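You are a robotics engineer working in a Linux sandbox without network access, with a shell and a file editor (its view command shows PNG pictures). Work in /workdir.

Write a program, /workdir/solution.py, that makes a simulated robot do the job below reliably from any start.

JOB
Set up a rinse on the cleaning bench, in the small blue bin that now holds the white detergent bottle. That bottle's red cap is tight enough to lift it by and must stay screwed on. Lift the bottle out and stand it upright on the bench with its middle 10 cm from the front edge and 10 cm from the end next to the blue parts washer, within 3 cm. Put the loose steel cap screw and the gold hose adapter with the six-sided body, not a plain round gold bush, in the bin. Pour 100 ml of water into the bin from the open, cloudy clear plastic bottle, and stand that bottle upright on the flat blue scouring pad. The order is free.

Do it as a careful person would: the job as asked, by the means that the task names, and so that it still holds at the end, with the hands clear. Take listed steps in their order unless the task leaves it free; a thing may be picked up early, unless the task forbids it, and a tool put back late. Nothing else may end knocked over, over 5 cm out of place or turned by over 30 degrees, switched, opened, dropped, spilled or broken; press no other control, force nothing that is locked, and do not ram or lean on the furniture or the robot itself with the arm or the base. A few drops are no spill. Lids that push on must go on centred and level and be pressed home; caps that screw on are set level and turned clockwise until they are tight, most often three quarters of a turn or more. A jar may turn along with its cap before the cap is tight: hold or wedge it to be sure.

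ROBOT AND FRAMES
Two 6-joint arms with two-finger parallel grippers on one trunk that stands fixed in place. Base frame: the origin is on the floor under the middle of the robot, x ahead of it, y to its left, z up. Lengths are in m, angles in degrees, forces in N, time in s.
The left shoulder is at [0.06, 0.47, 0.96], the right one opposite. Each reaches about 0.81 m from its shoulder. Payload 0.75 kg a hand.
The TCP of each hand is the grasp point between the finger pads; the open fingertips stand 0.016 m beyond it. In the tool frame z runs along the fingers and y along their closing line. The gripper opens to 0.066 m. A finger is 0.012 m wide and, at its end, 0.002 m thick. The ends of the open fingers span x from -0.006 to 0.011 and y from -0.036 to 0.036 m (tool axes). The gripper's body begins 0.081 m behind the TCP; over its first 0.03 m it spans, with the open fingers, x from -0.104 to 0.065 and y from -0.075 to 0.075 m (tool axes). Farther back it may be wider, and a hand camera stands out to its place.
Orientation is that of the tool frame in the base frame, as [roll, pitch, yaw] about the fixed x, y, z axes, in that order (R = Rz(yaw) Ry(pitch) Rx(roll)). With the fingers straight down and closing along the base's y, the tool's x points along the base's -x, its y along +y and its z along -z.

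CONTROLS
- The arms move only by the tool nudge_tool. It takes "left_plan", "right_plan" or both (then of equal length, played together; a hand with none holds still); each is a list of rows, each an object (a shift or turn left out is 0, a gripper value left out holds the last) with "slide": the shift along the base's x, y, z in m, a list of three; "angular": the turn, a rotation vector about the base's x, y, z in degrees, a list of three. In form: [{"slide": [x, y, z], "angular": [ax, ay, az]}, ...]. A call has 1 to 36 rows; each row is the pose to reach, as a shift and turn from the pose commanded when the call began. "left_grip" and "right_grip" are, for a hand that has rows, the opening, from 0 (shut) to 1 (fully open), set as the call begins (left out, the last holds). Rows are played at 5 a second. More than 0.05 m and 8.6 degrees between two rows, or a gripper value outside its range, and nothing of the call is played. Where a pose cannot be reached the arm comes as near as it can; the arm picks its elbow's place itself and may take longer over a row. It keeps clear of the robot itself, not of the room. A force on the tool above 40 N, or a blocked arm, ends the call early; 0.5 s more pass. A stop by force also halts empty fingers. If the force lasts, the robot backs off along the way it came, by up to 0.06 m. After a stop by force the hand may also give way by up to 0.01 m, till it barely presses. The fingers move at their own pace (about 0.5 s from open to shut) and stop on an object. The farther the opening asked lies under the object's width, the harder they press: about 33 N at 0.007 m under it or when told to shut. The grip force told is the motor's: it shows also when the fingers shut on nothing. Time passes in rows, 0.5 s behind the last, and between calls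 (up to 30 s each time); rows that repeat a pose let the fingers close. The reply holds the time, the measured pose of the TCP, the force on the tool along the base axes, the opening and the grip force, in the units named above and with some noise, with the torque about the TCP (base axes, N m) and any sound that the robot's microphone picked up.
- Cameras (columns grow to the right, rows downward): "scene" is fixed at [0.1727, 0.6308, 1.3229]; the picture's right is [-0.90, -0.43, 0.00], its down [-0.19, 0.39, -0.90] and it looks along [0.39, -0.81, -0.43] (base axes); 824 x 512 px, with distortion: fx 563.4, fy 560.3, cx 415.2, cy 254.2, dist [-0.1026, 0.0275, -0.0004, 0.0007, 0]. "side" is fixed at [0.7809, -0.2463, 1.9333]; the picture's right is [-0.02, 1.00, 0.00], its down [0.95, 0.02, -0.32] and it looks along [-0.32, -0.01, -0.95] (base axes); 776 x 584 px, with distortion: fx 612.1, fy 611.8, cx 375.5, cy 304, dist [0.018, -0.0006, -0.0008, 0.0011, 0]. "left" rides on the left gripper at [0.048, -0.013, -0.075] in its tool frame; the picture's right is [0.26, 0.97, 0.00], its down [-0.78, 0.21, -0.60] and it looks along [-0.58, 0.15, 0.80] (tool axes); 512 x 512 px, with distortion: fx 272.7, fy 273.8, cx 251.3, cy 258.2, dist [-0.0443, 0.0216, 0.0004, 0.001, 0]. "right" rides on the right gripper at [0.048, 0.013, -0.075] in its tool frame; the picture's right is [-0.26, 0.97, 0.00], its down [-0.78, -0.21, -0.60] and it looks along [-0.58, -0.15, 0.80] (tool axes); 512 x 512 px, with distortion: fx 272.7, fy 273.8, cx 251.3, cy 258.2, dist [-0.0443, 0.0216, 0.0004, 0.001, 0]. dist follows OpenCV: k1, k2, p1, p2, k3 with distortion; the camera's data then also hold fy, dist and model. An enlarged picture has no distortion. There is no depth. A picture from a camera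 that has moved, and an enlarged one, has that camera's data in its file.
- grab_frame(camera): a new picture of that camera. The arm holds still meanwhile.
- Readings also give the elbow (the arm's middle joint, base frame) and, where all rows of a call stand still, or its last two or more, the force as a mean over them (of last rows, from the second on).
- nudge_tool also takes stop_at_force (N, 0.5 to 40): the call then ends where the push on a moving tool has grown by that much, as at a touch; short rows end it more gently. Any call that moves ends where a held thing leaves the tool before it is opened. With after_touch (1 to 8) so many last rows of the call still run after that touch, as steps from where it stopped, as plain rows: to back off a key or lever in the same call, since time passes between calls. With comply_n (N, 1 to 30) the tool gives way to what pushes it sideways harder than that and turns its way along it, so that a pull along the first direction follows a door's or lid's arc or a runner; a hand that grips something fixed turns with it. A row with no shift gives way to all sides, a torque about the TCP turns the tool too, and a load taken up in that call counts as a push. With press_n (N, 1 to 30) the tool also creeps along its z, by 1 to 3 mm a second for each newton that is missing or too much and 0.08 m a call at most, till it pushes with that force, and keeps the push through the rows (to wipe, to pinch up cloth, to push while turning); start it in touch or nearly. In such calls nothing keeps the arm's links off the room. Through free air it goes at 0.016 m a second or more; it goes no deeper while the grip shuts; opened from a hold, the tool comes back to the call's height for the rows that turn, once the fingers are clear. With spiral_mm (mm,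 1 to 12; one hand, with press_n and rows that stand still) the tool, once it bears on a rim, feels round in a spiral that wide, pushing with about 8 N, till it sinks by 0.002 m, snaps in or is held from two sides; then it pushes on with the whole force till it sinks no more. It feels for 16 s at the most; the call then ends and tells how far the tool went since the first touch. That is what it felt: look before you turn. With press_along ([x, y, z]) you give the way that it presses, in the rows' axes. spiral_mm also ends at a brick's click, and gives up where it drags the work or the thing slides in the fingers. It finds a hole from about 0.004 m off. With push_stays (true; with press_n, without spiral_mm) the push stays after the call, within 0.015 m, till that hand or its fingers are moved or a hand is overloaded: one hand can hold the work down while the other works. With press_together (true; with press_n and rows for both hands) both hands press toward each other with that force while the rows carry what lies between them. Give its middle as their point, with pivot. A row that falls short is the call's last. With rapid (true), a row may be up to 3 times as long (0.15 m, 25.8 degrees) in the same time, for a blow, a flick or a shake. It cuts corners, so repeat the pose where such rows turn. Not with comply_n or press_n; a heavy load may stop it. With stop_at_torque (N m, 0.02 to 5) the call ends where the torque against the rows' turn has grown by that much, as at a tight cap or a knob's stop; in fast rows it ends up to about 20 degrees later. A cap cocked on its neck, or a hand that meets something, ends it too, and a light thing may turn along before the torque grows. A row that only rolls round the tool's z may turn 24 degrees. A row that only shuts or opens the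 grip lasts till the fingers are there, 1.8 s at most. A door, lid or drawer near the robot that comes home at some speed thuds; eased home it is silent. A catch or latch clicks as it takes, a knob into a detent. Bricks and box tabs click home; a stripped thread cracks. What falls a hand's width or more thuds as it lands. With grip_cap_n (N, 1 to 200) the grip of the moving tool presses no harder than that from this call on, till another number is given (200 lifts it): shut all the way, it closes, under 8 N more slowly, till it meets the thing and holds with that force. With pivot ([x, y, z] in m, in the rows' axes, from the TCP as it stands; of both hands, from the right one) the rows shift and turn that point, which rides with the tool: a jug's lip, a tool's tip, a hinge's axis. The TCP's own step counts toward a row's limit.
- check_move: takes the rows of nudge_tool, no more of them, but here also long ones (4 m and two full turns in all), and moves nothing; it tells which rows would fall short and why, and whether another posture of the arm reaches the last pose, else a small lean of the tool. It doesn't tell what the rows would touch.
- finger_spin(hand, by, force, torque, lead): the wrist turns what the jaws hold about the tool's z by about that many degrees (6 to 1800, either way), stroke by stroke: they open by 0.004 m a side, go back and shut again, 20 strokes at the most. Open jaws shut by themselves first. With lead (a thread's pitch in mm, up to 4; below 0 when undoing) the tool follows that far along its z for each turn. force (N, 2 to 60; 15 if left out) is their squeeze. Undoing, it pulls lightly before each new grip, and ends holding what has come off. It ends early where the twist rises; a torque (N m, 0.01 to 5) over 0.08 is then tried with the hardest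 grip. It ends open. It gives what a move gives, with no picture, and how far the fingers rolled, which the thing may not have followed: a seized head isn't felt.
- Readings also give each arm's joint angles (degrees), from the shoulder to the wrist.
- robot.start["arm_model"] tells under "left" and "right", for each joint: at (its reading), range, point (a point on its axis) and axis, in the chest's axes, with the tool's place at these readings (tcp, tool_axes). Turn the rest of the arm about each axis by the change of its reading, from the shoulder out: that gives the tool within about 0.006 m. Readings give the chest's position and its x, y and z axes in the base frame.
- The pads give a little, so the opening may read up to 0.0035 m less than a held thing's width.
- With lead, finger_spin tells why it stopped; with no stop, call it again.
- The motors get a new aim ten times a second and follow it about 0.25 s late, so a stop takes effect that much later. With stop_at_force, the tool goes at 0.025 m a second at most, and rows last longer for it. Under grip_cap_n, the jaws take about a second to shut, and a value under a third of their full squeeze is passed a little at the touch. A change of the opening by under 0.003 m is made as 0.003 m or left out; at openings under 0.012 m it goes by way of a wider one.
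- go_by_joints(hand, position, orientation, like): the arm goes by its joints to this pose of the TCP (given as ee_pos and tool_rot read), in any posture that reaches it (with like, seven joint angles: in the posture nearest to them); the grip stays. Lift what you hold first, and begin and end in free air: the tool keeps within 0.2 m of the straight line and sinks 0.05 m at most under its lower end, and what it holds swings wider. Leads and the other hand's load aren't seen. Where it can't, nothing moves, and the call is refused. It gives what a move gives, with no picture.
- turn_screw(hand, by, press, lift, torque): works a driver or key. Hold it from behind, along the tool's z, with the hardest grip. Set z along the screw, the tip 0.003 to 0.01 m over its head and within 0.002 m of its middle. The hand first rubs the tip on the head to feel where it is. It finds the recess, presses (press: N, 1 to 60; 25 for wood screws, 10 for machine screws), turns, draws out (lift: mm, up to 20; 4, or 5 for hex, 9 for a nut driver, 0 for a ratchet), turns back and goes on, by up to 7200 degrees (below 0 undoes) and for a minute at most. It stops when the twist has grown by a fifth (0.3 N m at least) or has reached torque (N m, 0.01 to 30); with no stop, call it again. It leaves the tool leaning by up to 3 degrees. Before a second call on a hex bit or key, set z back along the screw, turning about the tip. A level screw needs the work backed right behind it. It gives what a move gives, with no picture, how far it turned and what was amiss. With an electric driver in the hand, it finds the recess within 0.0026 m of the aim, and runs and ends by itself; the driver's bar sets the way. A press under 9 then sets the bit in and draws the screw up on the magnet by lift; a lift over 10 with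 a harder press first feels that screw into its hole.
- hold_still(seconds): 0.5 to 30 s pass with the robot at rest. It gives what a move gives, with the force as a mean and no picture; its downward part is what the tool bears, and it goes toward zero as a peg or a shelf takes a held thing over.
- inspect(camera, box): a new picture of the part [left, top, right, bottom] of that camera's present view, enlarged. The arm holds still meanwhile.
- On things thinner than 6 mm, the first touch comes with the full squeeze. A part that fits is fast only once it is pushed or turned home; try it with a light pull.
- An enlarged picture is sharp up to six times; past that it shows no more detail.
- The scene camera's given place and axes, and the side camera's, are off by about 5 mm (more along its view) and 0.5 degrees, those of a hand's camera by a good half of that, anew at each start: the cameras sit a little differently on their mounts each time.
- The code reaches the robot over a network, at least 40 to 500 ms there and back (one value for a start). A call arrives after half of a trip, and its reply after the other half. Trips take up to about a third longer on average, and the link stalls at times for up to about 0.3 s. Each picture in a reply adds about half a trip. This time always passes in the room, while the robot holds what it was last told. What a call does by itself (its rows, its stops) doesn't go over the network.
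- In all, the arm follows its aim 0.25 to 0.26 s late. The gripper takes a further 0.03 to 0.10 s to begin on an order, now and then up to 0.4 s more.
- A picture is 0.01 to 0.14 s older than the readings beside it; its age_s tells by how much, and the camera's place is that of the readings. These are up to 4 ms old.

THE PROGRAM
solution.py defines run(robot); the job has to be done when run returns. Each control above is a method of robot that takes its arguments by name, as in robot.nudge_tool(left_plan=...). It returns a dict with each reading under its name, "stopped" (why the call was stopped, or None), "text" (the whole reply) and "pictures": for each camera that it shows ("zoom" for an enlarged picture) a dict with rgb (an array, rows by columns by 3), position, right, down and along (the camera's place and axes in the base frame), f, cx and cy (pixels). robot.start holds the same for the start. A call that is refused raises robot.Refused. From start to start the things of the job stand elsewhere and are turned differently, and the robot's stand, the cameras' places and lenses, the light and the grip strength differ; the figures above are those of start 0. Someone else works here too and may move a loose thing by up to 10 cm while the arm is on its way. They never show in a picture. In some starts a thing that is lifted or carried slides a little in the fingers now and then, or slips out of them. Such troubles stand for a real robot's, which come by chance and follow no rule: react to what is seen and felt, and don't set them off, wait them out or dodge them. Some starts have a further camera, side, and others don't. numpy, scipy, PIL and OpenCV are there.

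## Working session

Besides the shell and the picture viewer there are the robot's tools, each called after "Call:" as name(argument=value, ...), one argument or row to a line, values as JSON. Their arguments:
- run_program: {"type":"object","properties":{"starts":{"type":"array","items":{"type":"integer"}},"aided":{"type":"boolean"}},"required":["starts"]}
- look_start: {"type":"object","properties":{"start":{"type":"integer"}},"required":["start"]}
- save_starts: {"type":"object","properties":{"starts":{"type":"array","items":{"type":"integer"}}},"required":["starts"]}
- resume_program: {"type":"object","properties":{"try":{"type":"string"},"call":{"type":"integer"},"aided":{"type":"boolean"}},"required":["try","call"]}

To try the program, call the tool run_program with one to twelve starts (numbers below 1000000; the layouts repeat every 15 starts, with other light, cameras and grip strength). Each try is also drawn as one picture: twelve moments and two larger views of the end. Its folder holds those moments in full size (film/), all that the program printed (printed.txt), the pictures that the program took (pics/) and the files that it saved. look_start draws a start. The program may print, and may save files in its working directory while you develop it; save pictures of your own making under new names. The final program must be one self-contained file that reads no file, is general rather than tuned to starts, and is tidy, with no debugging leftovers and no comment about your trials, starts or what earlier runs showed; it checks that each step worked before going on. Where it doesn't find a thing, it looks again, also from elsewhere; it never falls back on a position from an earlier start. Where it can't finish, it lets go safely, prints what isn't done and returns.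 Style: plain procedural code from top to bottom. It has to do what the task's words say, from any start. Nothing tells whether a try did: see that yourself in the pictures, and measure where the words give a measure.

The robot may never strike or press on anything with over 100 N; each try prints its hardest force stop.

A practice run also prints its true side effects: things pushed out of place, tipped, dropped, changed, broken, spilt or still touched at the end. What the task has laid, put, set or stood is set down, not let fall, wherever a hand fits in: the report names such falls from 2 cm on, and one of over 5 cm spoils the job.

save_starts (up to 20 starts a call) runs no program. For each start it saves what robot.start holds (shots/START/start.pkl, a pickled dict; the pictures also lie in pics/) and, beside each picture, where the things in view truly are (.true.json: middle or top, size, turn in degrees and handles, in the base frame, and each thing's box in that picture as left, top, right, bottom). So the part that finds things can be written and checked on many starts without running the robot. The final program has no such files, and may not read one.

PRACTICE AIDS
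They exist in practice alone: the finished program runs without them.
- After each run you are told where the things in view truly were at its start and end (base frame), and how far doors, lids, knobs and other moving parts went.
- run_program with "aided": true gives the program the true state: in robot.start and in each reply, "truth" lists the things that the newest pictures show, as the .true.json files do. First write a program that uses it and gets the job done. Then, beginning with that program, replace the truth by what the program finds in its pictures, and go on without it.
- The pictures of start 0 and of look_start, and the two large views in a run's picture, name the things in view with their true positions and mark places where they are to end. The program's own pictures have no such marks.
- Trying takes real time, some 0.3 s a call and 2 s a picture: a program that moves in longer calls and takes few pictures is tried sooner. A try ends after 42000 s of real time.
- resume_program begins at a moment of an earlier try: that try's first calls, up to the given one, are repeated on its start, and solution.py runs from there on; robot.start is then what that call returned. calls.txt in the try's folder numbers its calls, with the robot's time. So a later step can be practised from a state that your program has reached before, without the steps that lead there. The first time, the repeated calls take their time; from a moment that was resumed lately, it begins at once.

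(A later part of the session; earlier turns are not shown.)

```bash
cd /workdir && cat src/50_move.py src/55_look.py src/60_handle.py
```

```text
# ------------------------------------------------------------------ moving

def require(condition, trouble):
    if not condition:
        raise RuntimeError(trouble)


def place(job, kind):
    """A thing as the map has it."""
    require(kind in job["map"]["things"], f"the {kind} is not to be found")
    return job["map"]["things"][kind]


def reading(job, hand):
    return np.array(job["readings"][hand + "_ee_pos"]), Rotation.from_euler("xyz", job["readings"][hand + "_tool_rot"], degrees=True).as_matrix()


def arm_twists(job, hand, angles=None):
    return joint_twists(job["robot"].start["arm_model"][hand], job["readings"][hand + "_joint angles"] if angles is None else angles)


def tool(job, hand):
    """Where the tool truly is: its reading, corrected by the joint errors in the map."""
    return twisted(*reading(job, hand), arm_twists(job, hand), job["map"]["errors"][SLOTS[hand + " arm"]])


def as_read(job, hand, pose):
    """What the tool reads when it is truly at the pose."""
    angles = postures(hand, pose[0][None], pose[1][None])[2][0] * np.resize([1 if hand == "right" else -1, 1], 7)
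    return twisted(*pose, arm_twists(job, hand, angles), -job["map"]["errors"][SLOTS[hand + " arm"]])


def polar(hand, azimuth, reach, height, pitch):
    return np.r_[(SHOULDER[hand] + reach * level(azimuth))[:2], height], aim(azimuth, pitch)


def shifted(pose, shift):
    return pose[0] + shift, pose[1]


def note_reply(job, reply):
    """Keep the readings, and carry the held things along in the map."""
    job["readings"] = reply
    for hand, load in job["held"].items():
        point, axes = tool(job, hand)
        world = suppose(job["map"], load["kind"], point + axes @ load["foot"], axes @ load["axes"],
                        [0.004, 0.004, 2, 2], -axes @ load["foot"])
        job["map"] = hitched(world, load["kind"], arm_twists(job, hand), SLOTS[hand + " arm"])


def holds(job, hand):
    least, most = GRIPS[job["held"][hand]["kind"]]["widths"]
    return least < job["readings"][hand + "_width"] < most


def send(job, hand, waypoints, pace):
    """Lead the hand's command through the waypoints. Returns whether nothing stopped it."""
    points, axes = trace(hand, [job["command"][hand]] + waypoints, 0.03 * pace, 6 * pace)
    for first in range(1, len(points), 36):
        start, start_axes = job["command"][hand]
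        poses = list(zip(points[first:first + 36], axes[first:first + 36]))
        rows = [dict(slide=(point - start).tolist(), angular=Rotation.from_matrix(turned @ start_axes.T).as_rotvec(degrees=True).tolist())
                for point, turned in poses]
        note_reply(job, job["robot"].nudge_tool(**{hand + "_plan": rows}))
        stopped = job["readings"]["stopped"] or np.linalg.norm(reading(job, hand)[0] - poses[-1][0]) > 0.085
        job["command"][hand] = reading(job, hand) if stopped else poses[-1]
        require(hand not in job["held"] or holds(job, hand), f"the {hand} hand has lost its load")
        if stopped:
            return False
    return True


def move(job, hand, poses, pace=1.0):
    """Move through true poses; a loaded arm is led as much higher as it sags now."""
    sag = max(job["command"][hand][0][2] - reading(job, hand)[0][2], 0.01) if hand in job["held"] else 0.0
    return send(job, hand, [shifted(as_read(job, hand, pose), sag * UP) for pose in poses], pace)


def nudge(job, hand, poses, pace=0.5):
    """Move by the differences to true poses, so that the arm keeps the lead that its friction needs."""
    (point, axes), (command, command_axes) = tool(job, hand), job["command"][hand]
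    return send(job, hand, [(command + pose[0] - point, pose[1] @ axes.T @ command_axes) for pose in poses], pace)


def settle(job, hand, pose, slack):
    """Nudge until the tool is within the slack (m) of the pose, and half of it in height. Returns whether it got there."""
    for tries in range(12):
        point, axes = tool(job, hand)
        miss = (pose[0] - point) / [slack, slack, slack / 2]
        askew = Rotation.from_matrix(axes @ pose[1].T).magnitude() > 0.035
        if np.abs(miss).max() < 1 + 0.06 * tries and not askew:
            return True
        if not nudge(job, hand, [(np.where(np.abs(miss) > 0.4, pose[0], point), pose[1] if askew or not tries else axes)]):
            break
    return False


def travel(job, hand, goal, pace=1.0, ignore=()):
    """Go to a pose round the obstacles."""
    start = tool(job, hand)
    poses, room = route(job, hand, start, goal, ignore)
    require(room > min(margins(job, hand, start[0][None], start[1][None], ignore)[0], 0) - 0.004, f"the {hand} hand finds no free way")
    require(move(job, hand, poses, pace), f"the {hand} arm was stopped on its way")


def set_fingers(job, hand, opening):
    """Open or shut the fingers where they are."""
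    rows = [dict(slide=[0, 0, 0], angular=[0, 0, 0])] * 3
    note_reply(job, job["robot"].nudge_tool(**{hand + "_plan": rows, hand + "_grip": min(opening / OPEN, 1.0)}))
    if job["readings"]["stopped"]:
        job["command"][hand] = reading(job, hand)
    job["opening"][hand] = job["readings"][hand + "_width"]


def rest(job, hand):
    """Bring an empty hand out of the way, open."""
    pose = polar(hand, *REST[hand])
    if np.linalg.norm(tool(job, hand)[0] - pose[0]) > 0.05:
        travel(job, hand, pose)
    if job["opening"][hand] < OPEN - 0.003:
        set_fingers(job, hand, OPEN)


# ------------------------------------------------------------------ looking

# Poses of the hands: azimuth and reach from the shoulder, height and pitch.
REST = {"left": (-75, 0.27, 1.17, 70), "right": (25, 0.27, 1.17, 70)}
SURVEY = {"right": [(45, 0.36, 1.17, 65), (55, 0.45, 1.12, 70), (45, 0.45, 1.11, 80)],
          "left": [(-45, 0.32, 1.17, 60), (-48, 0.28, 1.12, 85), (-45, 0.42, 1.12, 55)]}
SIDESTEPS = [(0, 0, 0, 0), (-9, 0.05, 0, -4), (8, -0.03, 0, 0)]


def photograph(job, camera, box=None):
    reply = job["robot"].grab_frame(camera=camera) if box is None else job["robot"].inspect(camera=camera, box=box)
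    picture = reply["pictures"][camera if box is None else "zoom"]
    if camera == "scene":
        return fixed_view(picture)
    view = hand_view(picture, camera, reading(job, camera), arm_twists(job, camera),
                     job["readings"][camera + "_joint angles"], job["opening"][camera])
    now, (middles, radii) = corrected(job["map"], view), present_balls(job, OTHER[camera])
    for middle, radius in zip(middles[:ARM_BALLS], radii):
        if faces(now, middle):
            paint(now, view["free"], middle + radius * grid([-1.6] * 3, [1.6] * 3, 2), 0.0, 0.01)
    return view


def look(job, camera):
    """Take a picture and bring the map up to date. Returns the things that it confirms."""
    view = job["view"] = photograph(job, camera)
    job["map"], confirmed, missed = track(job["map"], view, [load["kind"] for load in job["held"].values()])
    for kind in [kind for kind in missed if kind in COLOURED and camera != "scene"]:
        foot = place(job, kind)["foot"]
        trial, score = search(forget(job["map"], kind), [view], kind, foot[:2] - 0.13, foot[:2] + 0.13, foot[2])
        if score > 0.55:
            job["map"] = trial
            confirmed.append(kind)
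    load = job["held"].get(camera)
    if load and load["kind"] in confirmed:
        (point, axes), thing = tool(job, camera), place(job, load["kind"])
        load.update(foot=(thing["foot"] - point) @ axes, axes=axes.T @ thing["axes"])
    return confirmed


def lose(job, kind):
    """Take a thing off the map, so that it has to be found again."""
    job["map"] = forget(job["map"], kind)


def tour(job, hand):
    """Pictures of the bench from a hand's camera at several places, which differ from one survey to the next."""
    views = []
    for spot in np.add(SURVEY[hand], SIDESTEPS[job["surveys"] % len(SIDESTEPS)]):
        require(move(job, hand, [polar(hand, *spot)]), f"the {hand} arm was stopped on its way")
        views.append(photograph(job, hand))
    move(job, hand, [polar(hand, *REST[hand])])
    return views


def survey(job):
    """Find the things that are missing in the map, with both hands' cameras."""
    start, views = job["robot"].start, []
    for hand in ("right", "left"):
        views += tour(job, hand)
        if not job["surveys"]:
            first = reading(dict(readings=start), hand)
            view = hand_view(start["pictures"][hand], hand, first, arm_twists(job, hand), start[hand + "_joint angles"], OPEN)
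            job["map"] = fit_mount(job["map"], view, first, [seen["rgb"] for seen in views[-3:]] + [view["rgb"]])
    job["surveys"] += 1
    job["map"] = build_map(job["map"], views, job["stowed"])
    look(job, "scene")


def locate(job, kinds):
    """Survey the bench till these things, and those that the arms could knock over, are in the map."""
    for _ in SIDESTEPS:
        if not {"bench", *BOTTLES, *kinds} <= set(job["map"]["things"]):
            for hand in SHOULDER:
                rest(job, hand)
            survey(job)
    for kind in ["bench", *kinds]:
        place(job, kind)


def outlooks(job, hand, target, kind):
    """Poses from which a hand's camera looks down aslant on a spot of a thing, the best first."""
    ways = np.array(list(itertools.product(bearing(hand, target) + np.arange(-60, 61, 10), (20, 26, 32), (0.3, 0.34, 0.38, 0.42))))
    axes = np.array([aim(yaw, slope + 20) for yaw, slope, _ in ways])
    eyes = np.array([target - aim(yaw, slope)[:, 2] * far for yaw, slope, far in ways])
    points = eyes - axes @ [0.048, 0, -0.075]
    sight = gaps(target + np.linspace(0.25, 0.9, 25)[:, None] * (eyes - target)[:, None], obstacles(job, hand, [kind])).min(1)
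    room = np.minimum(margins(job, hand, points, axes), sight - 0.02)
    merit = np.minimum(room, 0.035) - 0.0001 * np.abs(ways[:, 0] - bearing(hand, target)) - 0.0006 * np.abs(ways[:, 1] - 25)
    return [(points[index], axes[index]) for index in np.argsort(-merit) if room[index] > 0.005]


# ------------------------------------------------------------------ taking and setting down

# How a thing is taken: the height on it, the depth in the fingers, the opening that goes round it,
# the openings between which it is held, and the hand's pitches, the best first.
GRIPS = {"detergent": dict(height=0.1945, depth=-0.002, opening=OPEN, widths=(0.033, 0.044), pitches=(25, 15, 35, 45)),
         "water bottle": dict(height=0.1325, depth=0.007, opening=OPEN, widths=(0.047, 0.061), pitches=(30, 22, 40, 50, 60)),
         "adapter": dict(height=0.02, depth=0.01, opening=0.046, widths=(0.012, 0.033), pitches=(80, 90, 70, 60, 50, 40)),
         "screw": dict(height=0.008, depth=0.0105, opening=0.036, widths=(0.005, 0.021), pitches=(80, 90, 70, 60, 50))}


def grip_pose(thing, axes):
    grip = GRIPS[thing["kind"]]
    height = grip["height"] + 0.004 * abs(axes[2, 0]) + 0.012 * abs(axes[2, 1])
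    return thing["foot"] + UP * height - axes @ [0.003, 0, grip["depth"]], axes


def backed(pose, gap):
    """The pose, drawn back and up by the gap."""
    return shifted(pose, gap * unit(0.25 * UP - pose[1][:, 2]))


def upright(axes):
    return Rotation.align_vectors([UP], [axes[:, 2]])[0].as_matrix() @ axes


def tilt(axes):
    return np.degrees(np.arccos(np.clip(axes[2, 2], -1, 1)))


def holding(job, hand, foot, axes):
    """The tool pose that brings the hand's load to this foot and these axes."""
    load = job["held"][hand]
    turned = axes @ load["axes"].T
    return foot - turned @ load["foot"], turned


def roomiest(job, hand, paths, costs=0.0, ignore=(), opening=None):
    """Of several paths, the index of the best one and its room; room counts for more than the costs."""
    room = rate_paths(job, hand, paths, ignore, opening)[0]
    best = int(np.argmin(costs - 100 * np.minimum(room, 0.015) - 15 * np.minimum(room, 0.04)))
    return best, room[best]


def best_grasp(job, hand, thing, goal=None, pitches=None, yaws=range(-60, 61, 10)):
    """The tool's axes with which a hand best takes a thing, and stands it at the goal, and the room that it has then."""
    kind, paths, costs = thing["kind"], [], []
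    pitches = pitches or GRIPS[kind]["pitches"]
    for yaw, pitch, roll in itertools.product(yaws if kind in BOTTLES else yaws[::2], pitches, [180] if kind in BOTTLES else range(0, 360, 15)):
        axes = aim(bearing(hand, thing["foot"]) + yaw, pitch, roll)
        askew = abs(axes[:, 1] @ thing["axes"][:, 0]) if kind == "screw" else 0.0
        if abs(axes[2, 1]) < 0.3 and askew < 0.25 and (pitch < 90 or yaw == 0):
            start = grip_pose(thing, axes)
            paths.append([backed(start, 0.1), start, shifted(start, 0.08 * UP)])
            costs.append(0.004 * abs(pitch - pitches[0]) + 0.001 * abs(yaw) + askew + abs(axes[2, 1]))
            if goal is not None:
                end = grip_pose(dict(thing, foot=goal), aim(bearing(hand, goal) + yaw, pitch, roll))
                paths[-1] += [shifted(end, 0.05 * UP), end]
    best, room = roomiest(job, hand, paths, np.array(costs), [kind], GRIPS[kind]["opening"])
    return paths[best][1][1], room


def approach(job, hand, kind, axes):
    """Bring the open fingers round a thing in stages, with a look at each."""
    first = place(job, kind)["foot"]
    travel(job, hand, backed(grip_pose(place(job, kind), axes), 0.12))
    set_fingers(job, hand, GRIPS[kind]["opening"])
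    for before, gap in ((0.12, 0.075), (0.075, 0.04), (0.04, 0.0), (0.0, 0.0)):
        if kind not in look(job, hand) and before:
            lose(job, kind)
        require(np.linalg.norm(place(job, kind)["foot"] - first) < 0.025, f"the {kind} has been moved")
        require(settle(job, hand, backed(grip_pose(place(job, kind), axes), gap), 0.003 + gap * gap), f"the fingers do not get to the {kind}")


def take(job, hand, kind, grasp):
    """Pick a thing up, clear of the bin's rim; the grasp is the tool's axes and the room for them."""
    axes, room = grasp
    require(room > -0.004, f"the {hand} hand has no room to take the {kind}")
    rest(job, OTHER[hand])
    approach(job, hand, kind, axes)
    (point, axes), thing = tool(job, hand), place(job, kind)
    stance = yawed(heading(axes[:, ::-1])) if kind in BOTTLES else thing["axes"]
    job["held"][hand] = dict(kind=kind, foot=(thing["foot"] - point) @ axes * [1, 0, 1], axes=axes.T @ stance)
    set_fingers(job, hand, 0.0)
    set_fingers(job, hand, 0.0)
    require(holds(job, hand), f"the fingers have missed the {kind}")
    for _ in range(6):
        missing = BENCH + 0.08 - place(job, kind)["foot"][2]
        if missing > 0:
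            nudge(job, hand, [shifted(tool(job, hand), (missing + 0.015) * UP)], 0.4)
    look(job, hand)


def lower(job, hand, goal):
    """Sink the load step by step, steering it upright and over the goal, till it bears on what is there.

    goal gives the spot from the map, which each look improves.
    """
    kind, stuck = job["held"][hand]["kind"], 0
    for _ in range(20):
        if place(job, kind)["foot"][2] - goal(job)[2] > 0.012:
            look(job, hand)
        thing, before = place(job, kind), tool(job, hand)
        above = thing["foot"][2] - goal(job)[2]
        if above > 0.025:
            aside = np.linalg.norm((thing["foot"] - goal(job))[:2])
            nudge(job, hand, [holding(job, hand, goal(job) + min(0.55 * above + aside, above) * UP, upright(thing["axes"]))], 0.3)
        else:
            nudge(job, hand, [shifted(before, -max(0.5 * above, 0.005) * UP)], 0.1)
        stuck = stuck + 1 if before[0][2] - tool(job, hand)[0][2] < 0.0015 else 0
        if above < -0.002 or (stuck and above < 0.005) or (stuck > 2 and above < 0.025):
            return
    raise RuntimeError(f"the {kind} does not come down")


def release(job, hand, height):
    """Open the fingers, note that the load now stands at this height, and draw the hand away."""
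    thing = place(job, job["held"].pop(hand)["kind"])
    set_fingers(job, hand, job["opening"][hand] + (0.03 if thing["kind"] in BOTTLES else 0.014))
    job["map"] = suppose(job["map"], thing["kind"], np.r_[thing["foot"][:2], height], upright(thing["axes"]), [0.006, 0.001, 0.2, 10])
    withdraw(job, hand, [thing["kind"]])


def withdraw(job, hand, ignore):
    start = tool(job, hand)
    paths = [[start, shifted(start, unit(rise * UP - start[1][:, 2]) * 0.1)] for rise in (0.3, 0.7, 1.5, 5.0)]
    nudge(job, hand, paths[int(np.argmin(rate_paths(job, hand, paths, ignore)[1]))][1:], 0.6)


def best_stance(job, hand, foot):
    """The tool pose with which a hand best stands its load on a spot, and the room that it has then."""
    thing, start = place(job, job["held"][hand]["kind"]), tool(job, hand)
    turns = np.arange(-60, 61, 7.5)
    ends = [holding(job, hand, foot, yawed(bearing(hand, foot) - bearing(hand, thing["foot"]) + yaw) @ upright(thing["axes"])) for yaw in turns]
    wrists = postures(hand, *[np.array(part) for part in zip(start, *ends)])[2][:, 4:]
    unwinding = np.abs(wrists[1:] - wrists[0]).max(1) > 150
    best, room = roomiest(job, hand, [[shifted(end, 0.06 * UP), end, backed(end, 0.08)] for end in ends], 0.002 * np.abs(turns) + 9 * unwinding)
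    return ends[best], room


def set_down(job, hand, goal):
    """Stand the load on the spot that goal gives from the map, and see that it is there."""
    kind = job["held"][hand]["kind"]
    for _ in range(3):
        spot = goal(job)
        pose, room = best_stance(job, hand, spot)
        require(room > -0.004, f"the {hand} hand has no room to set the {kind} down")
        travel(job, hand, shifted(pose, 0.06 * UP), 0.6)
        look(job, hand)
        if np.linalg.norm(goal(job) - spot) < 0.02:
            break
    lower(job, hand, goal)
    release(job, hand, goal(job)[2])
    if kind not in look(job, hand):
        lose(job, kind)
    require(np.linalg.norm(place(job, kind)["foot"] - goal(job)) < 0.02, f"the {kind} stands beside its place")


def free_spots(job, kind):
    """Spots on the bare bench where a thing can stand."""
    spots = placed(place(job, "bench"), grid([0.04, -0.4, 0], [0.29, -0.05, 0], 0.035))
    barriers = [item for thing in others(job["map"], kind) for item in blocks(thing)]
    barriers += [block([-0.08, -0.055, 0], [0.08, 0.055, 0.02], thing["foot"], thing["axes"])
                 for thing in others(job["map"], kind) if thing["kind"] in ("bin", "pad")]
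    return spots[gaps(spots + 0.01 * UP, barriers) > SHAPES[kind]["radius"] + 0.025]


def shared_spot(job, kind, rooms):
    """A free spot for a thing, with the most room by each of the functions in rooms."""
    spots = free_spots(job, kind)
    require(len(spots), f"there is no free spot for the {kind}")
    merits = [min(0.025, *[room(spot) for room in rooms]) - 0.02 * np.linalg.norm(spot - place(job, kind)["foot"]) for spot in spots]
    return spots[int(np.argmax(merits))]


def fetch(job, hand, kind, grasp):
    """Take a thing with a hand; where that has no room, the other hand first moves it. grasp plans for a thing at some place."""
    other, thing = OTHER[hand], place(job, kind)
    rest(job, other)
    if grasp(thing)[1] < 0.004 and best_grasp(job, other, thing)[1] > 0.004:
        rest(job, hand)
        spot = shared_spot(job, kind, [lambda spot: grasp(dict(thing, foot=spot))[1], lambda spot: best_grasp(job, other, thing, spot)[1]])
        take(job, other, kind, best_grasp(job, other, thing, spot))
        set_down(job, other, lambda job: spot)
        rest(job, other)
    take(job, hand, kind, grasp(place(job, kind)))


def let_go(job, hand):
    """After a trouble, leave a hand empty and out of the way."""
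    if hand in job["held"] and holds(job, hand):
        kind = job["held"][hand]["kind"]
        spot = shared_spot(job, kind, [lambda spot: best_stance(job, hand, spot)[1]])
        set_down(job, hand, lambda job: spot)
    elif hand in job["held"]:
        lose(job, job["held"].pop(hand)["kind"])
        set_fingers(job, hand, job["opening"][hand] + 0.015)
    if tool(job, hand)[0][2] < BENCH + 0.25:
        withdraw(job, hand, GRIPS)
    rest(job, hand)
```

```bash
cd /workdir && cat src/70_steps.py src/75_water.py src/90_run.py dev/hook.py dev/wraps.py dev/common.py dev/v.py dev/offl.py
```

```text
# ------------------------------------------------------------------ the detergent bottle

def detergent_goal(job):
    return placed(place(job, "bench"), np.array([0.1, -0.1, 0.0]))


def stand_detergent(job):
    locate(job, ["detergent"])
    thing, goal = place(job, "detergent"), detergent_goal(job)
    hand = max(SHOULDER, key=lambda hand: min(best_grasp(job, hand, thing, goal)[1], 0.015 + 0.001 * (hand == "right")))
    take(job, hand, "detergent", best_grasp(job, hand, thing, goal))
    set_down(job, hand, detergent_goal)


# ------------------------------------------------------------------ the screw and the adapter

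def best_drop(job, hand):
    """The tool pose that best brings a small part down to the bin's floor, beside what lies there, and its room."""
    tub, load, paths, costs = place(job, "bin"), job["held"][hand], [], []
    body = np.vstack([placed(load, points) for points, _ in SHAPES[load["kind"]]["solids"]])
    ways = itertools.product((-0.035, -0.02, 0.02, 0.035), (-20, 0, 20), (90, 80, 70, 60), range(0, 360, 30))
    for along, yaw, pitch, roll in [way for way in ways if way[2] < 90 or way[1] == 0]:
        spot, axes = placed(tub, np.array([along, 0, BIN_FLOOR])), aim(bearing(hand, tub["foot"]) + yaw, pitch, roll)
        turned = body @ axes.T
        lowest = min(turned[:, 2].min(), (finger(1, 0.03, 0.01) @ axes.T)[:, 2].min(), (finger(-1, 0.03, 0.01) @ axes.T)[:, 2].min())
        end = (spot + np.r_[-turned[:, :2].mean(0), 0.003 - lowest], axes)
        paths.append([shifted(end, 0.08 * UP), end])
        crowding = sum(max(0.055 - np.linalg.norm(placed(tub, earlier) - spot), 0) for earlier in job["stowed"].values())
        costs.append(0.004 * tilt(axes @ load["axes"]) + 40 * crowding)
    best, room = roomiest(job, hand, paths, np.array(costs), opening=job["opening"][hand] + 0.014)
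    return paths[best][1], room


def foreign_area(job, spot):
    """The area (mm2) round a spot of the bin's floor that is not blue in the last picture."""
    tub, view = place(job, "bin"), corrected(job["map"], job["view"])
    floor = placed(tub, grid([-0.064, -0.042, 0.01], [0.064, 0.042, 0.01], 0.001))
    pixels = project(view, floor)[None]
    blueness, free = sample(blurred(view, 1.0), pixels)[0] @ BLUE, sample(view["free"], pixels)[0] > 0
    near = np.linalg.norm((floor - spot)[:, :2], axis=1) < 0.035
    return int(np.sum(free & near & (blueness < 0.6 * np.median(blueness[free])))) if free.any() else 0


def stow(job, kind):
    """Put a small part in the bin."""
    hand = "right"
    locate(job, [kind, "bin"])
    fetch(job, hand, kind, lambda thing: best_grasp(job, hand, thing))
    for height in (0.09, 0.09, 0.045, 0.0):
        if height == 0.09:
            pose, room = best_drop(job, hand)
            require(room > -0.004, "there is no room in the bin")
            planned = place(job, "bin")["foot"]
            travel(job, hand, shifted(pose, height * UP), 0.8)
        else:
            require(settle(job, hand, shifted(pose, place(job, "bin")["foot"] - planned + height * UP), 0.005) or not height, "the hand does not get into the bin")
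        if height and "bin" not in look(job, hand) and height == 0.09:
            lose(job, "bin")
    spot = place(job, kind)["foot"]
    require(spot[2] < BENCH + 0.035, "the hand does not get into the bin")
    release(job, hand, BENCH + BIN_FLOOR)
    lose(job, kind)
    look(job, hand)
    require(foreign_area(job, spot) > 120, f"the {kind} is not to be seen in the bin")
    job["stowed"][kind] = (spot - place(job, "bin")["foot"]) @ place(job, "bin")["axes"]


# ------------------------------------------------------------------ the water

WANTED = 100.0
MOUTH, NECK, BORE, BOTTOM = 0.142, 0.0262, 0.0385, 0.004
FLOW = 0.17e6      # ml/s for each square metre of the water's squared height over the lip
FORWARD = 22       # degrees by which the bottle tips the way that the fingers point, so that the water misses them
POURING_PITCH = 22  # at this pitch the fingers' edges lie level on the bottle's shoulder, and the neck holds firm


def drained(volume, angle, seconds):
    """What is left (ml) in the tipped bottle after each tenth of a second."""
    heads, z = np.linspace(0, 0.04, 81), np.arange(BOTTOM + 0.0005, MOUTH, 0.001)
    radius, angle = np.interp(z, [0.1085, 0.131], [BORE, NECK]), np.radians(angle)
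    chord = np.clip(((heads[:, None] + (MOUTH - z) * np.cos(angle)) / np.sin(angle) - NECK) / radius, -1, 1)
    volumes = 1000 * (radius ** 2 * (np.arcsin(chord) + chord * np.sqrt(1 - chord ** 2) + np.pi / 2)).sum(1)
    left = [volume]
    for _ in range(int(10 * seconds)):
        left.append(left[-1] - 0.1 * FLOW * np.interp(left[-1], volumes, heads) ** 2)
    return np.array(left)


def draining_angle(before, after, seconds):
    """The tilt at which the water sinks from one volume to another in this time."""
    angles = np.arange(50, 111, 0.25)
    return angles[np.argmin([abs(drained(before, angle, seconds)[-1] - after) + 1e-4 * abs(angle - 100) for angle in angles])]


def water_line(world, view):
    """The height of the water in the bottle, and how clearly its rim shows: darker below on the far wall, lighter on the near one."""
    now, thing = corrected(world, view), world["things"]["water bottle"]
    away = (thing["foot"] - now["position"]) @ thing["axes"]
    rim = ring(BORE, 0, 240) @ (thing["axes"] @ yawed(np.degrees(np.arctan2(away[1], away[0])) - 90)).T
    heights, lines = np.arange(0.085, BOTTOM + 0.002, -0.0002), []
    for slant in np.radians(np.arange(-3, 4)):
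        lift = heights[:, None] - rim[:, 2] + slant * ring(BORE, 0, 240)[:, 0]
        wall = sample(blurred(now, 0.8), project(now, thing["foot"] + rim + lift[..., None] * thing["axes"][:, 2])).mean(-1)
        step = -cv2.Sobel(cv2.GaussianBlur(wall, (0, 0), 2), cv2.CV_32F, 0, 1, ksize=1)
        edge = np.tanh(step / 0.004) + 0.1 * np.tanh(step / 0.03)
        far, near = edge[:, 18:103].mean(1), -edge[:, 138:223].mean(1)
        apart = np.abs(heights[:, None] + 0.001 - heights)
        both = far[:, None] + near - (apart / 0.005) ** 2
        first, second = np.unravel_index(both.argmax(), both.shape)
        lines.append((both.max(), (heights[first] + heights[second]) / 2))
    return max(lines)[::-1]


def gauge(job):
    """The water (ml) in the bottle that the right hand holds upright, read by the left hand's camera."""
    note_reply(job, job["robot"].hold_still(seconds=2))
    for tries in range(4):
        if tries or not job["watching"]:
            poses = outlooks(job, "left", place(job, "water bottle")["foot"] + 0.03 * UP, "water bottle")
            require(poses, "the left hand has no room to look at the water")
            travel(job, "left", poses[4 * tries % len(poses)])
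            job["watching"] = True
        look(job, "left")
        thing = place(job, "water bottle")
        pixels = project(corrected(job["map"], job["view"]), placed(thing, lathe((0.045, -0.012), (0.045, 0.115))))
        middle, half = (pixels.min(0) + pixels.max(0)) / 2, np.ptp(pixels, axis=0).max() / 2
        view = photograph(job, "left", np.clip(np.r_[middle - half, middle + half], 0, job["view"]["size"][0]).astype(int).tolist())
        world = track(suppose(job["map"], "water bottle", thing["foot"], thing["axes"], [0.007, 0.007, 1.5, 1]), view, ["water bottle"])[0]
        height, clearness = water_line(world, view)
        if clearness > 1.1:
            return 1e6 * np.pi * BORE ** 2 * (height - BOTTOM)
    raise RuntimeError("the water's level cannot be read")


def pouring(job, way, angle):
    """The tool pose that tips the bottle to the right by the angle; the way is the lip's last height over the bin and the yaw."""
    height, yaw = way
    spot = place(job, "bin")["foot"] + height * UP - 0.018 * level(yaw - 90)
    rise = max(np.cos(np.radians(angle)), 0)
    yaw += 20 * rise ** 2
    tipped = turn(np.radians(angle) * level(yaw))
    lip = tipped @ (NECK * level(yaw - 90) + MOUTH * UP)
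    return holding(job, "right", spot + 0.11 * rise ** 1.5 * UP - lip, tipped @ yawed(yaw - FORWARD))


def best_pour(job):
    """The way of tipping the bottle over the bin with the most room, and low."""
    ways = list(itertools.product((0.12, 0.13, 0.14, 0.155), range(-42, 43, 6)))
    paths = [[pouring(job, way, angle) for angle in range(0, 99, 14)] for way in ways]
    best, room = roomiest(job, "right", paths, np.array([10 * height for height, _ in ways]))
    require(room > 0, "there is no room to pour")
    return ways[best]


def tip(job, way, angles, pace):
    require(nudge(job, "right", [pouring(job, way, angle) for angle in angles], pace), "the right arm was stopped while pouring")


def pour_once(job, way, volume, amount, bias):
    """Tip the bottle till about this amount has run out, and right it. Returns the tilt and the time that the water ran.

    The bias is how much more the bottle pours, in degrees of tilt, than it should by its shape.
    """
    top = draining_angle(volume, volume - amount, 6) - bias
    brink = min(draining_angle(volume, volume - 0.01, 6) - bias - 9, 75)
    tip(job, way, np.linspace(0, brink - 8, 5)[1:], 0.7)
    for _ in range(3):
        seen = look(job, "left") + look(job, "right")
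        tip(job, way, [brink], 0.3)
        ready = "bin" in seen and np.linalg.norm((pouring(job, way, brink)[0] - tool(job, "right")[0]) * [1, 1, 0.6]) < 0.012
        if ready:
            break
    angle, began = 0.0, 0.0
    if ready:
        tip(job, way, [top], 0.2)
        angle, began = tilt(place(job, "water bottle")["axes"]), job["readings"]["clock"] - 1.5
        seconds = np.sum(drained(volume, angle + bias, 12) > volume - amount) / 10
        note_reply(job, job["robot"].hold_still(seconds=float(max(seconds - 2, 0.5))))
    seconds = job["readings"]["clock"] - began + 0.5
    tip(job, way, np.linspace(brink, 0, 6), 0.7)
    tip(job, way, [0], 0.3)
    require(ready, "the bottle's lip does not get over the bin")
    return angle, seconds


def pour_water(job):
    """Pour in rounds, each smaller than the last, and read the bottle's level between them."""
    locate(job, ["water bottle", "bin"])
    fetch(job, "right", "water bottle", lambda thing: best_grasp(job, "right", thing, pitches=[POURING_PITCH], yaws=range(-55, -4, 5)))
    for _ in range(2):
        way = best_pour(job)
        travel(job, "right", pouring(job, way, 0), 0.5)
        look(job, "right")
    settle(job, "right", pouring(job, way, 0), 0.012)
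    job["watching"], bias = False, 0.5
    volume = gauge(job)
    goal = job.setdefault("water to keep", volume - WANTED)
    for _ in range(8):
        missing = volume - goal
        if missing < 3:
            break
        angle, seconds = pour_once(job, way, volume, missing if missing < 20 else min(0.75 * missing, 55), bias)
        before, volume = volume, gauge(job)
        bias = np.clip(draining_angle(before, min(volume, before - 0.5), seconds) - angle, bias - 3, bias + 3)
    require(volume - goal < 10, f"only {WANTED + goal - volume:.0f} ml have been poured")
    print(f"Poured {WANTED + goal - volume:.0f} ml.")


def pad_goal(job):
    return place(job, "pad")["foot"] + PAD_TOP * UP


def stand_water_bottle(job):
    """Stand the bottle on the pad; where the right hand cannot reach that, it leaves the bottle to the left one."""
    kind = "water bottle"
    rest(job, "left")
    if "right" in job["held"]:
        if "pad" in job["map"]["things"] and best_stance(job, "right", pad_goal(job))[1] > 0.015:
            set_down(job, "right", pad_goal)
            return
        thing = dict(place(job, kind), axes=np.eye(3))
        spot = shared_spot(job, kind, [lambda spot: best_stance(job, "right", spot)[1],
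                                       lambda spot: best_grasp(job, "left", dict(thing, foot=spot), pad_goal(job))[1]])
        set_down(job, "right", lambda job: spot)
        rest(job, "right")
    locate(job, [kind, "pad"])
    fetch(job, "left", kind, lambda thing: best_grasp(job, "left", thing, pad_goal(job)))
    set_down(job, "left", pad_goal)


# ------------------------------------------------------------------ the job

def attempt(job, step):
    """Do a step, starting it over after a trouble. Returns the last trouble, or None."""
    for _ in range(4):
        try:
            step(job)
            return None
        except (RuntimeError, job["robot"].Refused) as error:
            trouble = str(error)
        for hand in sorted(SHOULDER, key=lambda hand: hand in job["held"]):
            try:
                let_go(job, hand)
            except (RuntimeError, job["robot"].Refused):
                continue
    return trouble


def run(robot):
    job = dict(robot=robot, readings=robot.start, map=empty_map(), held={}, stowed={}, surveys=0, opening=dict(left=OPEN, right=OPEN))
    job["command"] = {hand: reading(job, hand) for hand in SHOULDER}
    for hand in SHOULDER:
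        azimuth = bearing(hand, tool(job, hand)[0])
        move(job, hand, [polar(hand, step, *REST[hand][1:]) for step in np.linspace(azimuth, REST[hand][0], 4)])
    steps = [("stand the detergent bottle at its place", stand_detergent),
             ("put the adapter in the bin", lambda job: stow(job, "adapter")),
             ("put the screw in the bin", lambda job: stow(job, "screw")),
             ("pour the water", pour_water),
             ("stand the water bottle on the pad", stand_water_bottle),
             ("take the hands away", lambda job: [let_go(job, hand) for hand in SHOULDER])]
    for words, step in steps:
        trouble = attempt(job, step)
        if trouble:
            print(f"Not done: {words} ({trouble}).")


# ---- development hook (not part of the final program)
import pickle, time, os, traceback
np.set_printoptions(precision=4, suppress=True, linewidth=200)
DEV = dict(calls=[], job=None, marks=[])
_LOG = open('dev.txt', 'w')
def dbg(*a): print(len(DEV['calls']), *a, file=_LOG, flush=True)
def _rv(R): return Rotation.from_matrix(R).as_rotvec(degrees=True)
def _pack(x):
    if isinstance(x, dict): return {k: (('png', cv2.imencode('.png', v)[1]) if k == 'rgb' else _pack(v)) for k, v in x.items()}
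    return x
def _unpack(x):
    if isinstance(x, dict): return {k: (cv2.imdecode(v[1], 1) if k == 'rgb' else _unpack(v)) for k, v in x.items()}
    return x
class Proxy:
    def __init__(s, robot, replay=None, upto=0):
        s.r, s.rep, s.upto = robot, replay, upto; s.start = _unpack(replay['start']) if replay else robot.start
        s.Refused = robot.Refused if robot else KeyError
    def __getattr__(s, name):
        def call(**kw):
            n = len(DEV['calls'])
            if n < s.upto:
                c = s.rep['calls'][n]
                if c[0] != name: raise SystemExit(f'replay differs at {n}: {c[0]} vs {name}')
                r = _unpack(c[2])
            elif s.r is None: raise SystemExit('end of replay')
            else: r = getattr(s.r, name)(**kw)
            DEV['calls'].append((name, kw, _pack(r)))
            if name not in ('grab_frame', 'inspect'):
                h = kw.get('hand') or ('left' if 'left_plan' in kw else 'right')
                extra = [l for l in r['text'].split('\n') if l.strip() and not l.startswith(('left', 'right', 'chest', 'clock'))]
                dbg(' ', h[0], name[:5], len(kw.get(h + '_plan', [])), {k: v for k, v in kw.items() if k.startswith('stop') or 'grip' in k} or '', 't%.0f' % r['clock'], np.round(r[h + '_ee_pos'], 4), 'q', np.round(r[h + '_joint angles']).astype(int)[[0, 1, 3, 4, 5, 6]], 'F', np.round(r[h + '_ft_force']), 'w', r[h + '_width'], r[h + '_finger_force'], r['stopped'] or '', ' '.join(extra)[:260])
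            return r
        return call
def _wrap(name, fmt):
    f = globals()[name]
    def g(*a, **k):
        t = time.process_time(); r = f(*a, **k); m = fmt(r, *a, **k)
        if m: dbg(name, m, '[%.1fs]' % (time.process_time() - t))
        return r
    globals()[name] = g
def _things(w, kinds=None): return ' '.join('%s(%.0f,%.0f,%.0f|%.0f|t%.0f)' % (k[:3], *(t['foot'] * 1000 - [0, 0, 820]), heading(t['axes']), np.degrees(np.arccos(np.clip(t['axes'][2, 2], -1, 1)))) for k, t in w['things'].items() if kinds is None or k in kinds)
def _track(r, world, view, *a):
    c = corrected(r[0], view); DEV['marks'].append((len(DEV['calls']), {k: c[k] for k in ('position', 'axes')}, r[0]['things'], r[1], r[2]))
    return '%s %s sup %s strain %.0f%s' % (view['camera'], _things(r[0], r[1]), [int(r[0]['things'][k]['support']) for k in r[1]], sum(r[0]['things'][k]['support'] for k in r[1]) * 2 - 2 * r[0]['merit'], ' MISSED ' + str(r[2]) if r[2] else '')
_wrap('track', _track)
_wrap('search', lambda r, w, v, k, *a: '%s views %d score %.2f %s' % (k, len(v), r[1], _things(r[0], [k])))
_wrap('route', lambda r, job, h, s, g, *a: '%s room %.3f via %s' % (h, r[1], [p.round(2).tolist() for p, _ in r[0]]))
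_wrap('settle', lambda r, job, h, p, *a: '%s err %s %s' % (r, ((tool(job, h)[0] - p[0]) * 1000).round(1), _rv(tool(job, h)[1] @ p[1].T).round(1)))
_wrap('fit_mount', lambda r, w, v, *a: '%s %s' % (v['camera'], (r['errors'][SLOTS[v['camera'] + ' camera']] * 1000).round(1)))
for _n, _f in globals().get('DEV_WRAPS', {}).items(): _wrap(_n, _f)
_run = run
def run(robot, replay=None, upto=0):
    if robot is not None and os.path.exists('/workdir/dev/resume.txt'):
        a = open('/workdir/dev/resume.txt').read().split(); replay = pickle.load(open(f'/workdir/runs/{a[0]}/calls.pkl', 'rb')); upto = int(a[1])
    p = Proxy(robot, replay, upto)
    try: _run(p)
    except Exception:
        dbg(traceback.format_exc()); print(traceback.format_exc()[-900:])
    finally:
        if robot is not None: pickle.dump(dict(start=_pack(p.start), calls=DEV['calls'], marks=DEV['marks']), open('calls.pkl', 'wb'))

DEV_WRAPS = dict(
    best_grasp=lambda r, job, h, t, *a, **k: '%s %s at %s room %.3f z %s x %s' % (h, t['kind'], t['foot'].round(2), r[1], r[0][:, 2].round(2), r[0][:, 0].round(2)) if t is job['map']['things'].get(t['kind']) else '',
    best_drop=lambda r, job, h: '%s room %.3f z %s x %s' % (r[0][0].round(3), r[1], r[0][1][:, 2].round(2), r[0][1][:, 0].round(2)),
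    best_pour=lambda r, job: str(r), shared_spot=lambda r, *a: str(r.round(3)), foreign_area=lambda r, *a: 'area %d' % r,
    water_line=lambda r, *a: 'height %.1f clear %.2f' % (1000 * r[0], r[1]), gauge=lambda r, job: '%.1f ml' % r,
    pour_once=lambda r, job, way, v, a, b: 'from %.1f want %.1f bias %.2f -> tilt %.2f for %.1f s' % (v, a, b, *r),
    lose=lambda r, job, k: 'LOST ' + k, attempt=lambda r, job, s: 'STEP ENDS ' + str(r))
_require = require
def require(condition, trouble):
    if not condition: dbg('TROUBLE', trouble); print('trouble:', trouble)
    _require(condition, trouble)
import os
os.environ['OMP_NUM_THREADS']=os.environ['OPENBLAS_NUM_THREADS']='1'
import glob,pickle,json,sys,time
src=''.join(open(f).read() for f in sorted(glob.glob('/workdir/src/[0-9]*.py')))
exec(compile(src,'sol','exec'))
np.set_printoptions(precision=4,suppress=True,linewidth=170)
NAMES={'detergent':'detergent bottle','water bottle':'catch bottle','bin':'parts bin','pad':'scouring pad','adapter':'hose adapter','screw':'kit screw'}
def truth_things(lst):
    T={t['name']:t for t in lst}; out={}
    for k,n in NAMES.items():
        if n in T: out[k]=dict(kind=k,foot=np.r_[T[n]['centre'][:2],T[n]['foot_top_z'][0]],axes=yawed(T[n]['yaw']+(90 if k=='bin' else 0)))
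    if 'cleaning bench top' in T:
        t=T['cleaning bench top']['top']; out['bench']=dict(kind='bench',foot=np.array([t[0]-0.17,t[1]+0.2,BENCH]),axes=np.eye(3))
    return out
def shot(i):
    s=pickle.load(open(f'/workdir/shots/{i}/start.pkl','rb')); lst=[]
    for f in glob.glob(f'/workdir/shots/{i}/pics/*.true.json'): lst+=json.load(open(f))['things']
    return s,truth_things(lst)
def loadrun(run):
    D=pickle.load(open(f'/workdir/runs/{run}/log.pkl','rb')); L=D['log']
    lst=list(D['start'].get('truth',[]))
    for e in L: lst+=e['truth'] or []
    return D['start'],L,truth_things(lst),{t['name']:t for t in lst}
def rtool(r,h): return np.array(r[h+'_ee_pos']),Rotation.from_euler('xyz',r[h+'_tool_rot'],degrees=True).as_matrix()
def mkview(start,cam,pic,r):
    if cam=='scene': return fixed_view(pic)
    return hand_view(pic,cam,rtool(r,cam),joint_twists(start['arm_model'][cam],r[cam+'_joint angles']),r[cam+'_joint angles'],r[cam+'_width'])
def rv(R): return Rotation.from_matrix(R).as_rotvec(degrees=True)
def draw(view,things,im=None,col=(255,0,255),sc=1,others=()):
    if im is None: im=cv2.resize(view['rgb'],None,fx=sc,fy=sc,interpolation=cv2.INTER_CUBIC)
    for t in things:
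        p,n,_=outline(view,t,7/sc)
        if not len(p): continue
        px=project(view,p[:,2]); ok=visible(furnished(view,[o for o in things if o is not t]),t,px[None])[0] if 'free' in view and t['kind']!='fingers' else np.ones(len(px),bool)
        for a in (px[ok]+.5)*sc-.5:
            if abs(a).max()<4000: cv2.circle(im,(int(a[0]*16),int(a[1]*16)),14,col,-1,cv2.LINE_AA,4)
    return im
def sheet(ims,cols,H,path='/workdir/dev/m1.png'):
    ims=[cv2.resize(i,(max(1,int(i.shape[1]*H/i.shape[0])),H),interpolation=cv2.INTER_AREA) for i in ims]
    rows=[np.hstack(ims[k:k+cols]) for k in range(0,len(ims),cols)]; W=max(r.shape[1] for r in rows)
    cv2.imwrite(path,np.vstack([np.pad(r,((0,0),(0,W-r.shape[1]),(0,0))) for r in rows])[:,:,::-1])
def dyaw(a,b):
    p=SHAPES[a['kind']]['period']
    return 0 if not p else (heading(a['axes'])-heading(b['axes'])+p/2)%p-p/2
RUNS=['006_start3','007_start18','007_start1','007_start7','007_start11','007_start41']
def loadcalls(run):
    """views of a logged run: {call: (view, readings)}"""
    D=pickle.load(open(glob.glob(f'/workdir/runs/{run}*')[0]+'/calls.pkl','rb'))
    un=lambda p: dict(p,rgb=cv2.imdecode(p['rgb'][1],1))
    start=dict(D['start'],pictures={k:un(p) for k,p in D['start']['pictures'].items()}); r=start; V={}
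    for n,(name,kw,rep) in enumerate(D['calls'],1):
        if name in('grab_frame','inspect'): V[n]=(kw['camera'],list(rep['pictures'].values())[0],r,rep.get('truth'))
        else: r=rep
    def get(n):
        cam,pic,r,t=V[n]; return mkview(start,cam,un(pic),r),r,t
    return D,start,V,get
# v.py run call [call...] : overlays of the tracked map on the pictures of these calls
exec(open('/workdir/dev/common.py').read())
a=sys.argv[1:]; raw='raw' in a; a=[x for x in a if x!='raw']; H=440; cols=3
for x in list(a):
    if x.startswith('H'): H=int(x[1:]); a.remove(x)
    elif x.startswith('C'): cols=int(x[1:]); a.remove(x)
D=pickle.load(open(glob.glob(f'/workdir/runs/{a[0]}*')[0]+'/calls.pkl','rb')); ims=[]
for n in map(int,a[1:]):
    name,kw,r=D['calls'][n-1]; pic=dict(list(r['pictures'].values())[0]); pic['rgb']=cv2.imdecode(pic['rgb'][1],1)
    v=view_of(pic); im=pic['rgb'].copy(); M=[m for m in D['marks'] if m[0]==n]
    if M and not raw:
        _,c,things,conf,miss=M[-1]; v=dict(v,**c); v.pop('free',None); im=cv2.resize(im,None,fx=1.5,fy=1.5)
        for k,t in things.items():
            if (t['foot']+0.1*UP-v['position'])@v['axes'][:,2]>0: draw(v,[t],im,(0,255,0) if k in conf else (255,0,0) if k in miss else (255,0,255),1.5)
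    if pic['down'][2]>0: im=np.ascontiguousarray(im[::-1,::-1])
    cv2.putText(im,f'{n} {kw["camera"]}',(5,25),0,0.8,(255,255,0),2); ims.append(im)
sheet(ims,cols,H)
exec(open('/workdir/dev/common.py').read())
def fake(i, moved=True):
    s,T=shot(i); w=empty_map()
    for k,t in T.items(): w=suppose(w,k,t['foot'],t['axes'],[0.002,0.001,0.1,1])
    class R: start=s
    job=dict(robot=R,readings=dict(s),map=w,held={},bend=dict(left=1,right=1),opening=dict(left=OPEN,right=OPEN))
    for h in SHOULDER: put(job,h,polar(h,*REST[h]))
    if moved: w['things']['detergent']['foot']=detergent_goal(job)
    return job
def put(job,h,pose):
    job['readings'][h+'_ee_pos']=pose[0]; job['readings'][h+'_tool_rot']=Rotation.from_matrix(pose[1]).as_euler('xyz',degrees=True)
    job['readings'][h+'_joint angles']=postures(h,pose[0][None],pose[1][None])[2][0]*np.resize([1 if h=='right' else -1,1],7)
def why(job,hand,path,ignore=()):
    points,axes=trace(hand,path,0.02,8)
    middles, radii = arm_balls(job, hand, points, axes, job["opening"][hand])
    g=gaps(middles, obstacles(job, hand, ignore)) - radii
    _, wrists, joints = postures(hand, points, axes)
    k=np.unravel_index(g.argmin(),g.shape)
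    return 'gap %.3f (pose %d/%d ball %d) bench %.3f q6 %.0f..%.0f q5 %.0f..%.0f q7 %.0f..%.0f reach %.3f'%(g.min(),k[0],len(g),k[1],(middles[:,10:26,2]-radii[10:26]).min()-BENCH,joints[:,5].min(),joints[:,5].max(),joints[:,4].min(),joints[:,4].max(),joints[:,6].min(),joints[:,6].max(),np.linalg.norm(wrists-SHOULDER[hand],axis=1).max())
```

Call:
run_program(
  starts=[0],
  aided=true,
)

```text
start 0: the program ran to its end; ended at 560 s after 278 calls; force stops 2, the hardest at 48 N; side effects: catch bottle tipped; spilled 21 ml or g; catch bottle is still touched; catch bottle was dropped, not set down; something was spilt; picture: runs/018_start0/film.png
truly, at the start (base frame, m): detergent bottle middle [0.55, -0.156, 0.918], turned 90.0 degrees; cleaning bench top top [0.51, 0.0, 0.82], turned -90.0 degrees; hose adapter middle [0.413, -0.146, 0.839], turned 33.0 degrees; parts bin middle [0.55, -0.156, 0.85], turned 90.0 degrees; kit screw middle [0.363, -0.114, 0.829], turned -73.0 degrees; catch bottle middle [0.51, -0.026, 0.891], turned 90.0 degrees; scouring pad middle [0.61, 0.141, 0.825], turned 83.0 degrees; drying oven door middle [0.53, -0.823, 1.09], turned to 0.0 degrees (shut 0.0, open 105.0); drying oven time dial middle [0.527, -0.77, 0.882], turned to -0.0 degrees (shut 0.0, open 120.0); drying oven power switch middle [0.527, -0.67, 0.882], turned to -0.0 degrees (shut 0.0, open 90.0); drying oven start button middle [0.53, -0.905, 0.868], slid to -0.0 (shut 0.0, open 0.004); detergent bottle cap middle [0.55, -0.156, 1.021], turned 90.0 degrees; ultrasonic bath start button middle [0.41, -0.46, 0.868], slid to -0.0 (shut 0.0, open 0.004); ultrasonic bath time dial middle [0.407, -0.39, 0.88], turned to -0.0 degrees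 (shut 0.0, open 120.0); ultrasonic bath power switch middle [0.407, -0.3, 0.88], turned to -0.0 degrees (shut 0.0, open 90.0)
truly, at the end (base frame, m): detergent bottle middle [0.444, 0.096, 0.915], turned 114.0 degrees; cleaning bench top top [0.51, 0.0, 0.82], turned -90.0 degrees; hose adapter middle [0.581, -0.144, 0.842], turned -30.0 degrees; parts bin middle [0.55, -0.156, 0.85], turned 90.0 degrees; kit screw middle [0.527, -0.157, 0.832], turned 2.0 degrees; catch bottle middle [0.152, 0.141, 0.872], turned -164.0 degrees; scouring pad middle [0.61, 0.141, 0.825], turned 83.0 degrees; ultrasonic bath time dial middle [0.407, -0.39, 0.88], turned to -0.0 degrees (shut 0.0, open 120.0); ultrasonic bath power switch middle [0.407, -0.3, 0.88], turned to -0.0 degrees (shut 0.0, open 90.0); ultrasonic bath start button middle [0.41, -0.46, 0.868], slid to -0.0 (shut 0.0, open 0.004); detergent bottle cap middle [0.444, 0.096, 1.018], turned 114.0 degrees
truly, parts that move: drying oven door turns from 0 (shut) to 105 (open) degrees: 0 at the start, 0 to 0 on the way, 0 at the end; drying oven time dial turns from 0 (shut) to 120 (open) degrees: -0 at the start, -0 to -0 on the way, -0 at the end; drying oven power switch turns from 0 (shut) to 90 (open) degrees: -0 at the start, -0 to -0 on the way, -0 at the end; drying oven start button slides from 0 (shut) to 4 (open) mm: -0 at the start, -0 to -0 on the way, -0 at the end; ultrasonic bath start button slides from 0 (shut) to 4 (open) mm: -0 at the start, -0 to -0 on the way, -0 at the end; ultrasonic bath time dial turns from 0 (shut) to 120 (open) degrees: -0 at the start, -0 to -0 on the way, -0 at the end; ultrasonic bath power switch turns from 0 (shut) to 90 (open) degrees: -0 at the start, -0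 to -0 on the way, -0 at the end; cleaning bench clean rag drawer slides from 0 (shut) to 336 (open) mm: -0 at the start, -0 to -0 on the way, -0 at the end
Poured 119 ml.
trouble: the left arm was stopped on its way
trouble: the left arm was stopped on its way
trouble: the left hand has no room to take the water bottle
trouble: the left hand has no room to take the water bottle
trouble: the left hand has no room to take the water bottle
Not done: stand the water bottle on the pad (the left hand has no room to take the water bottle).
```

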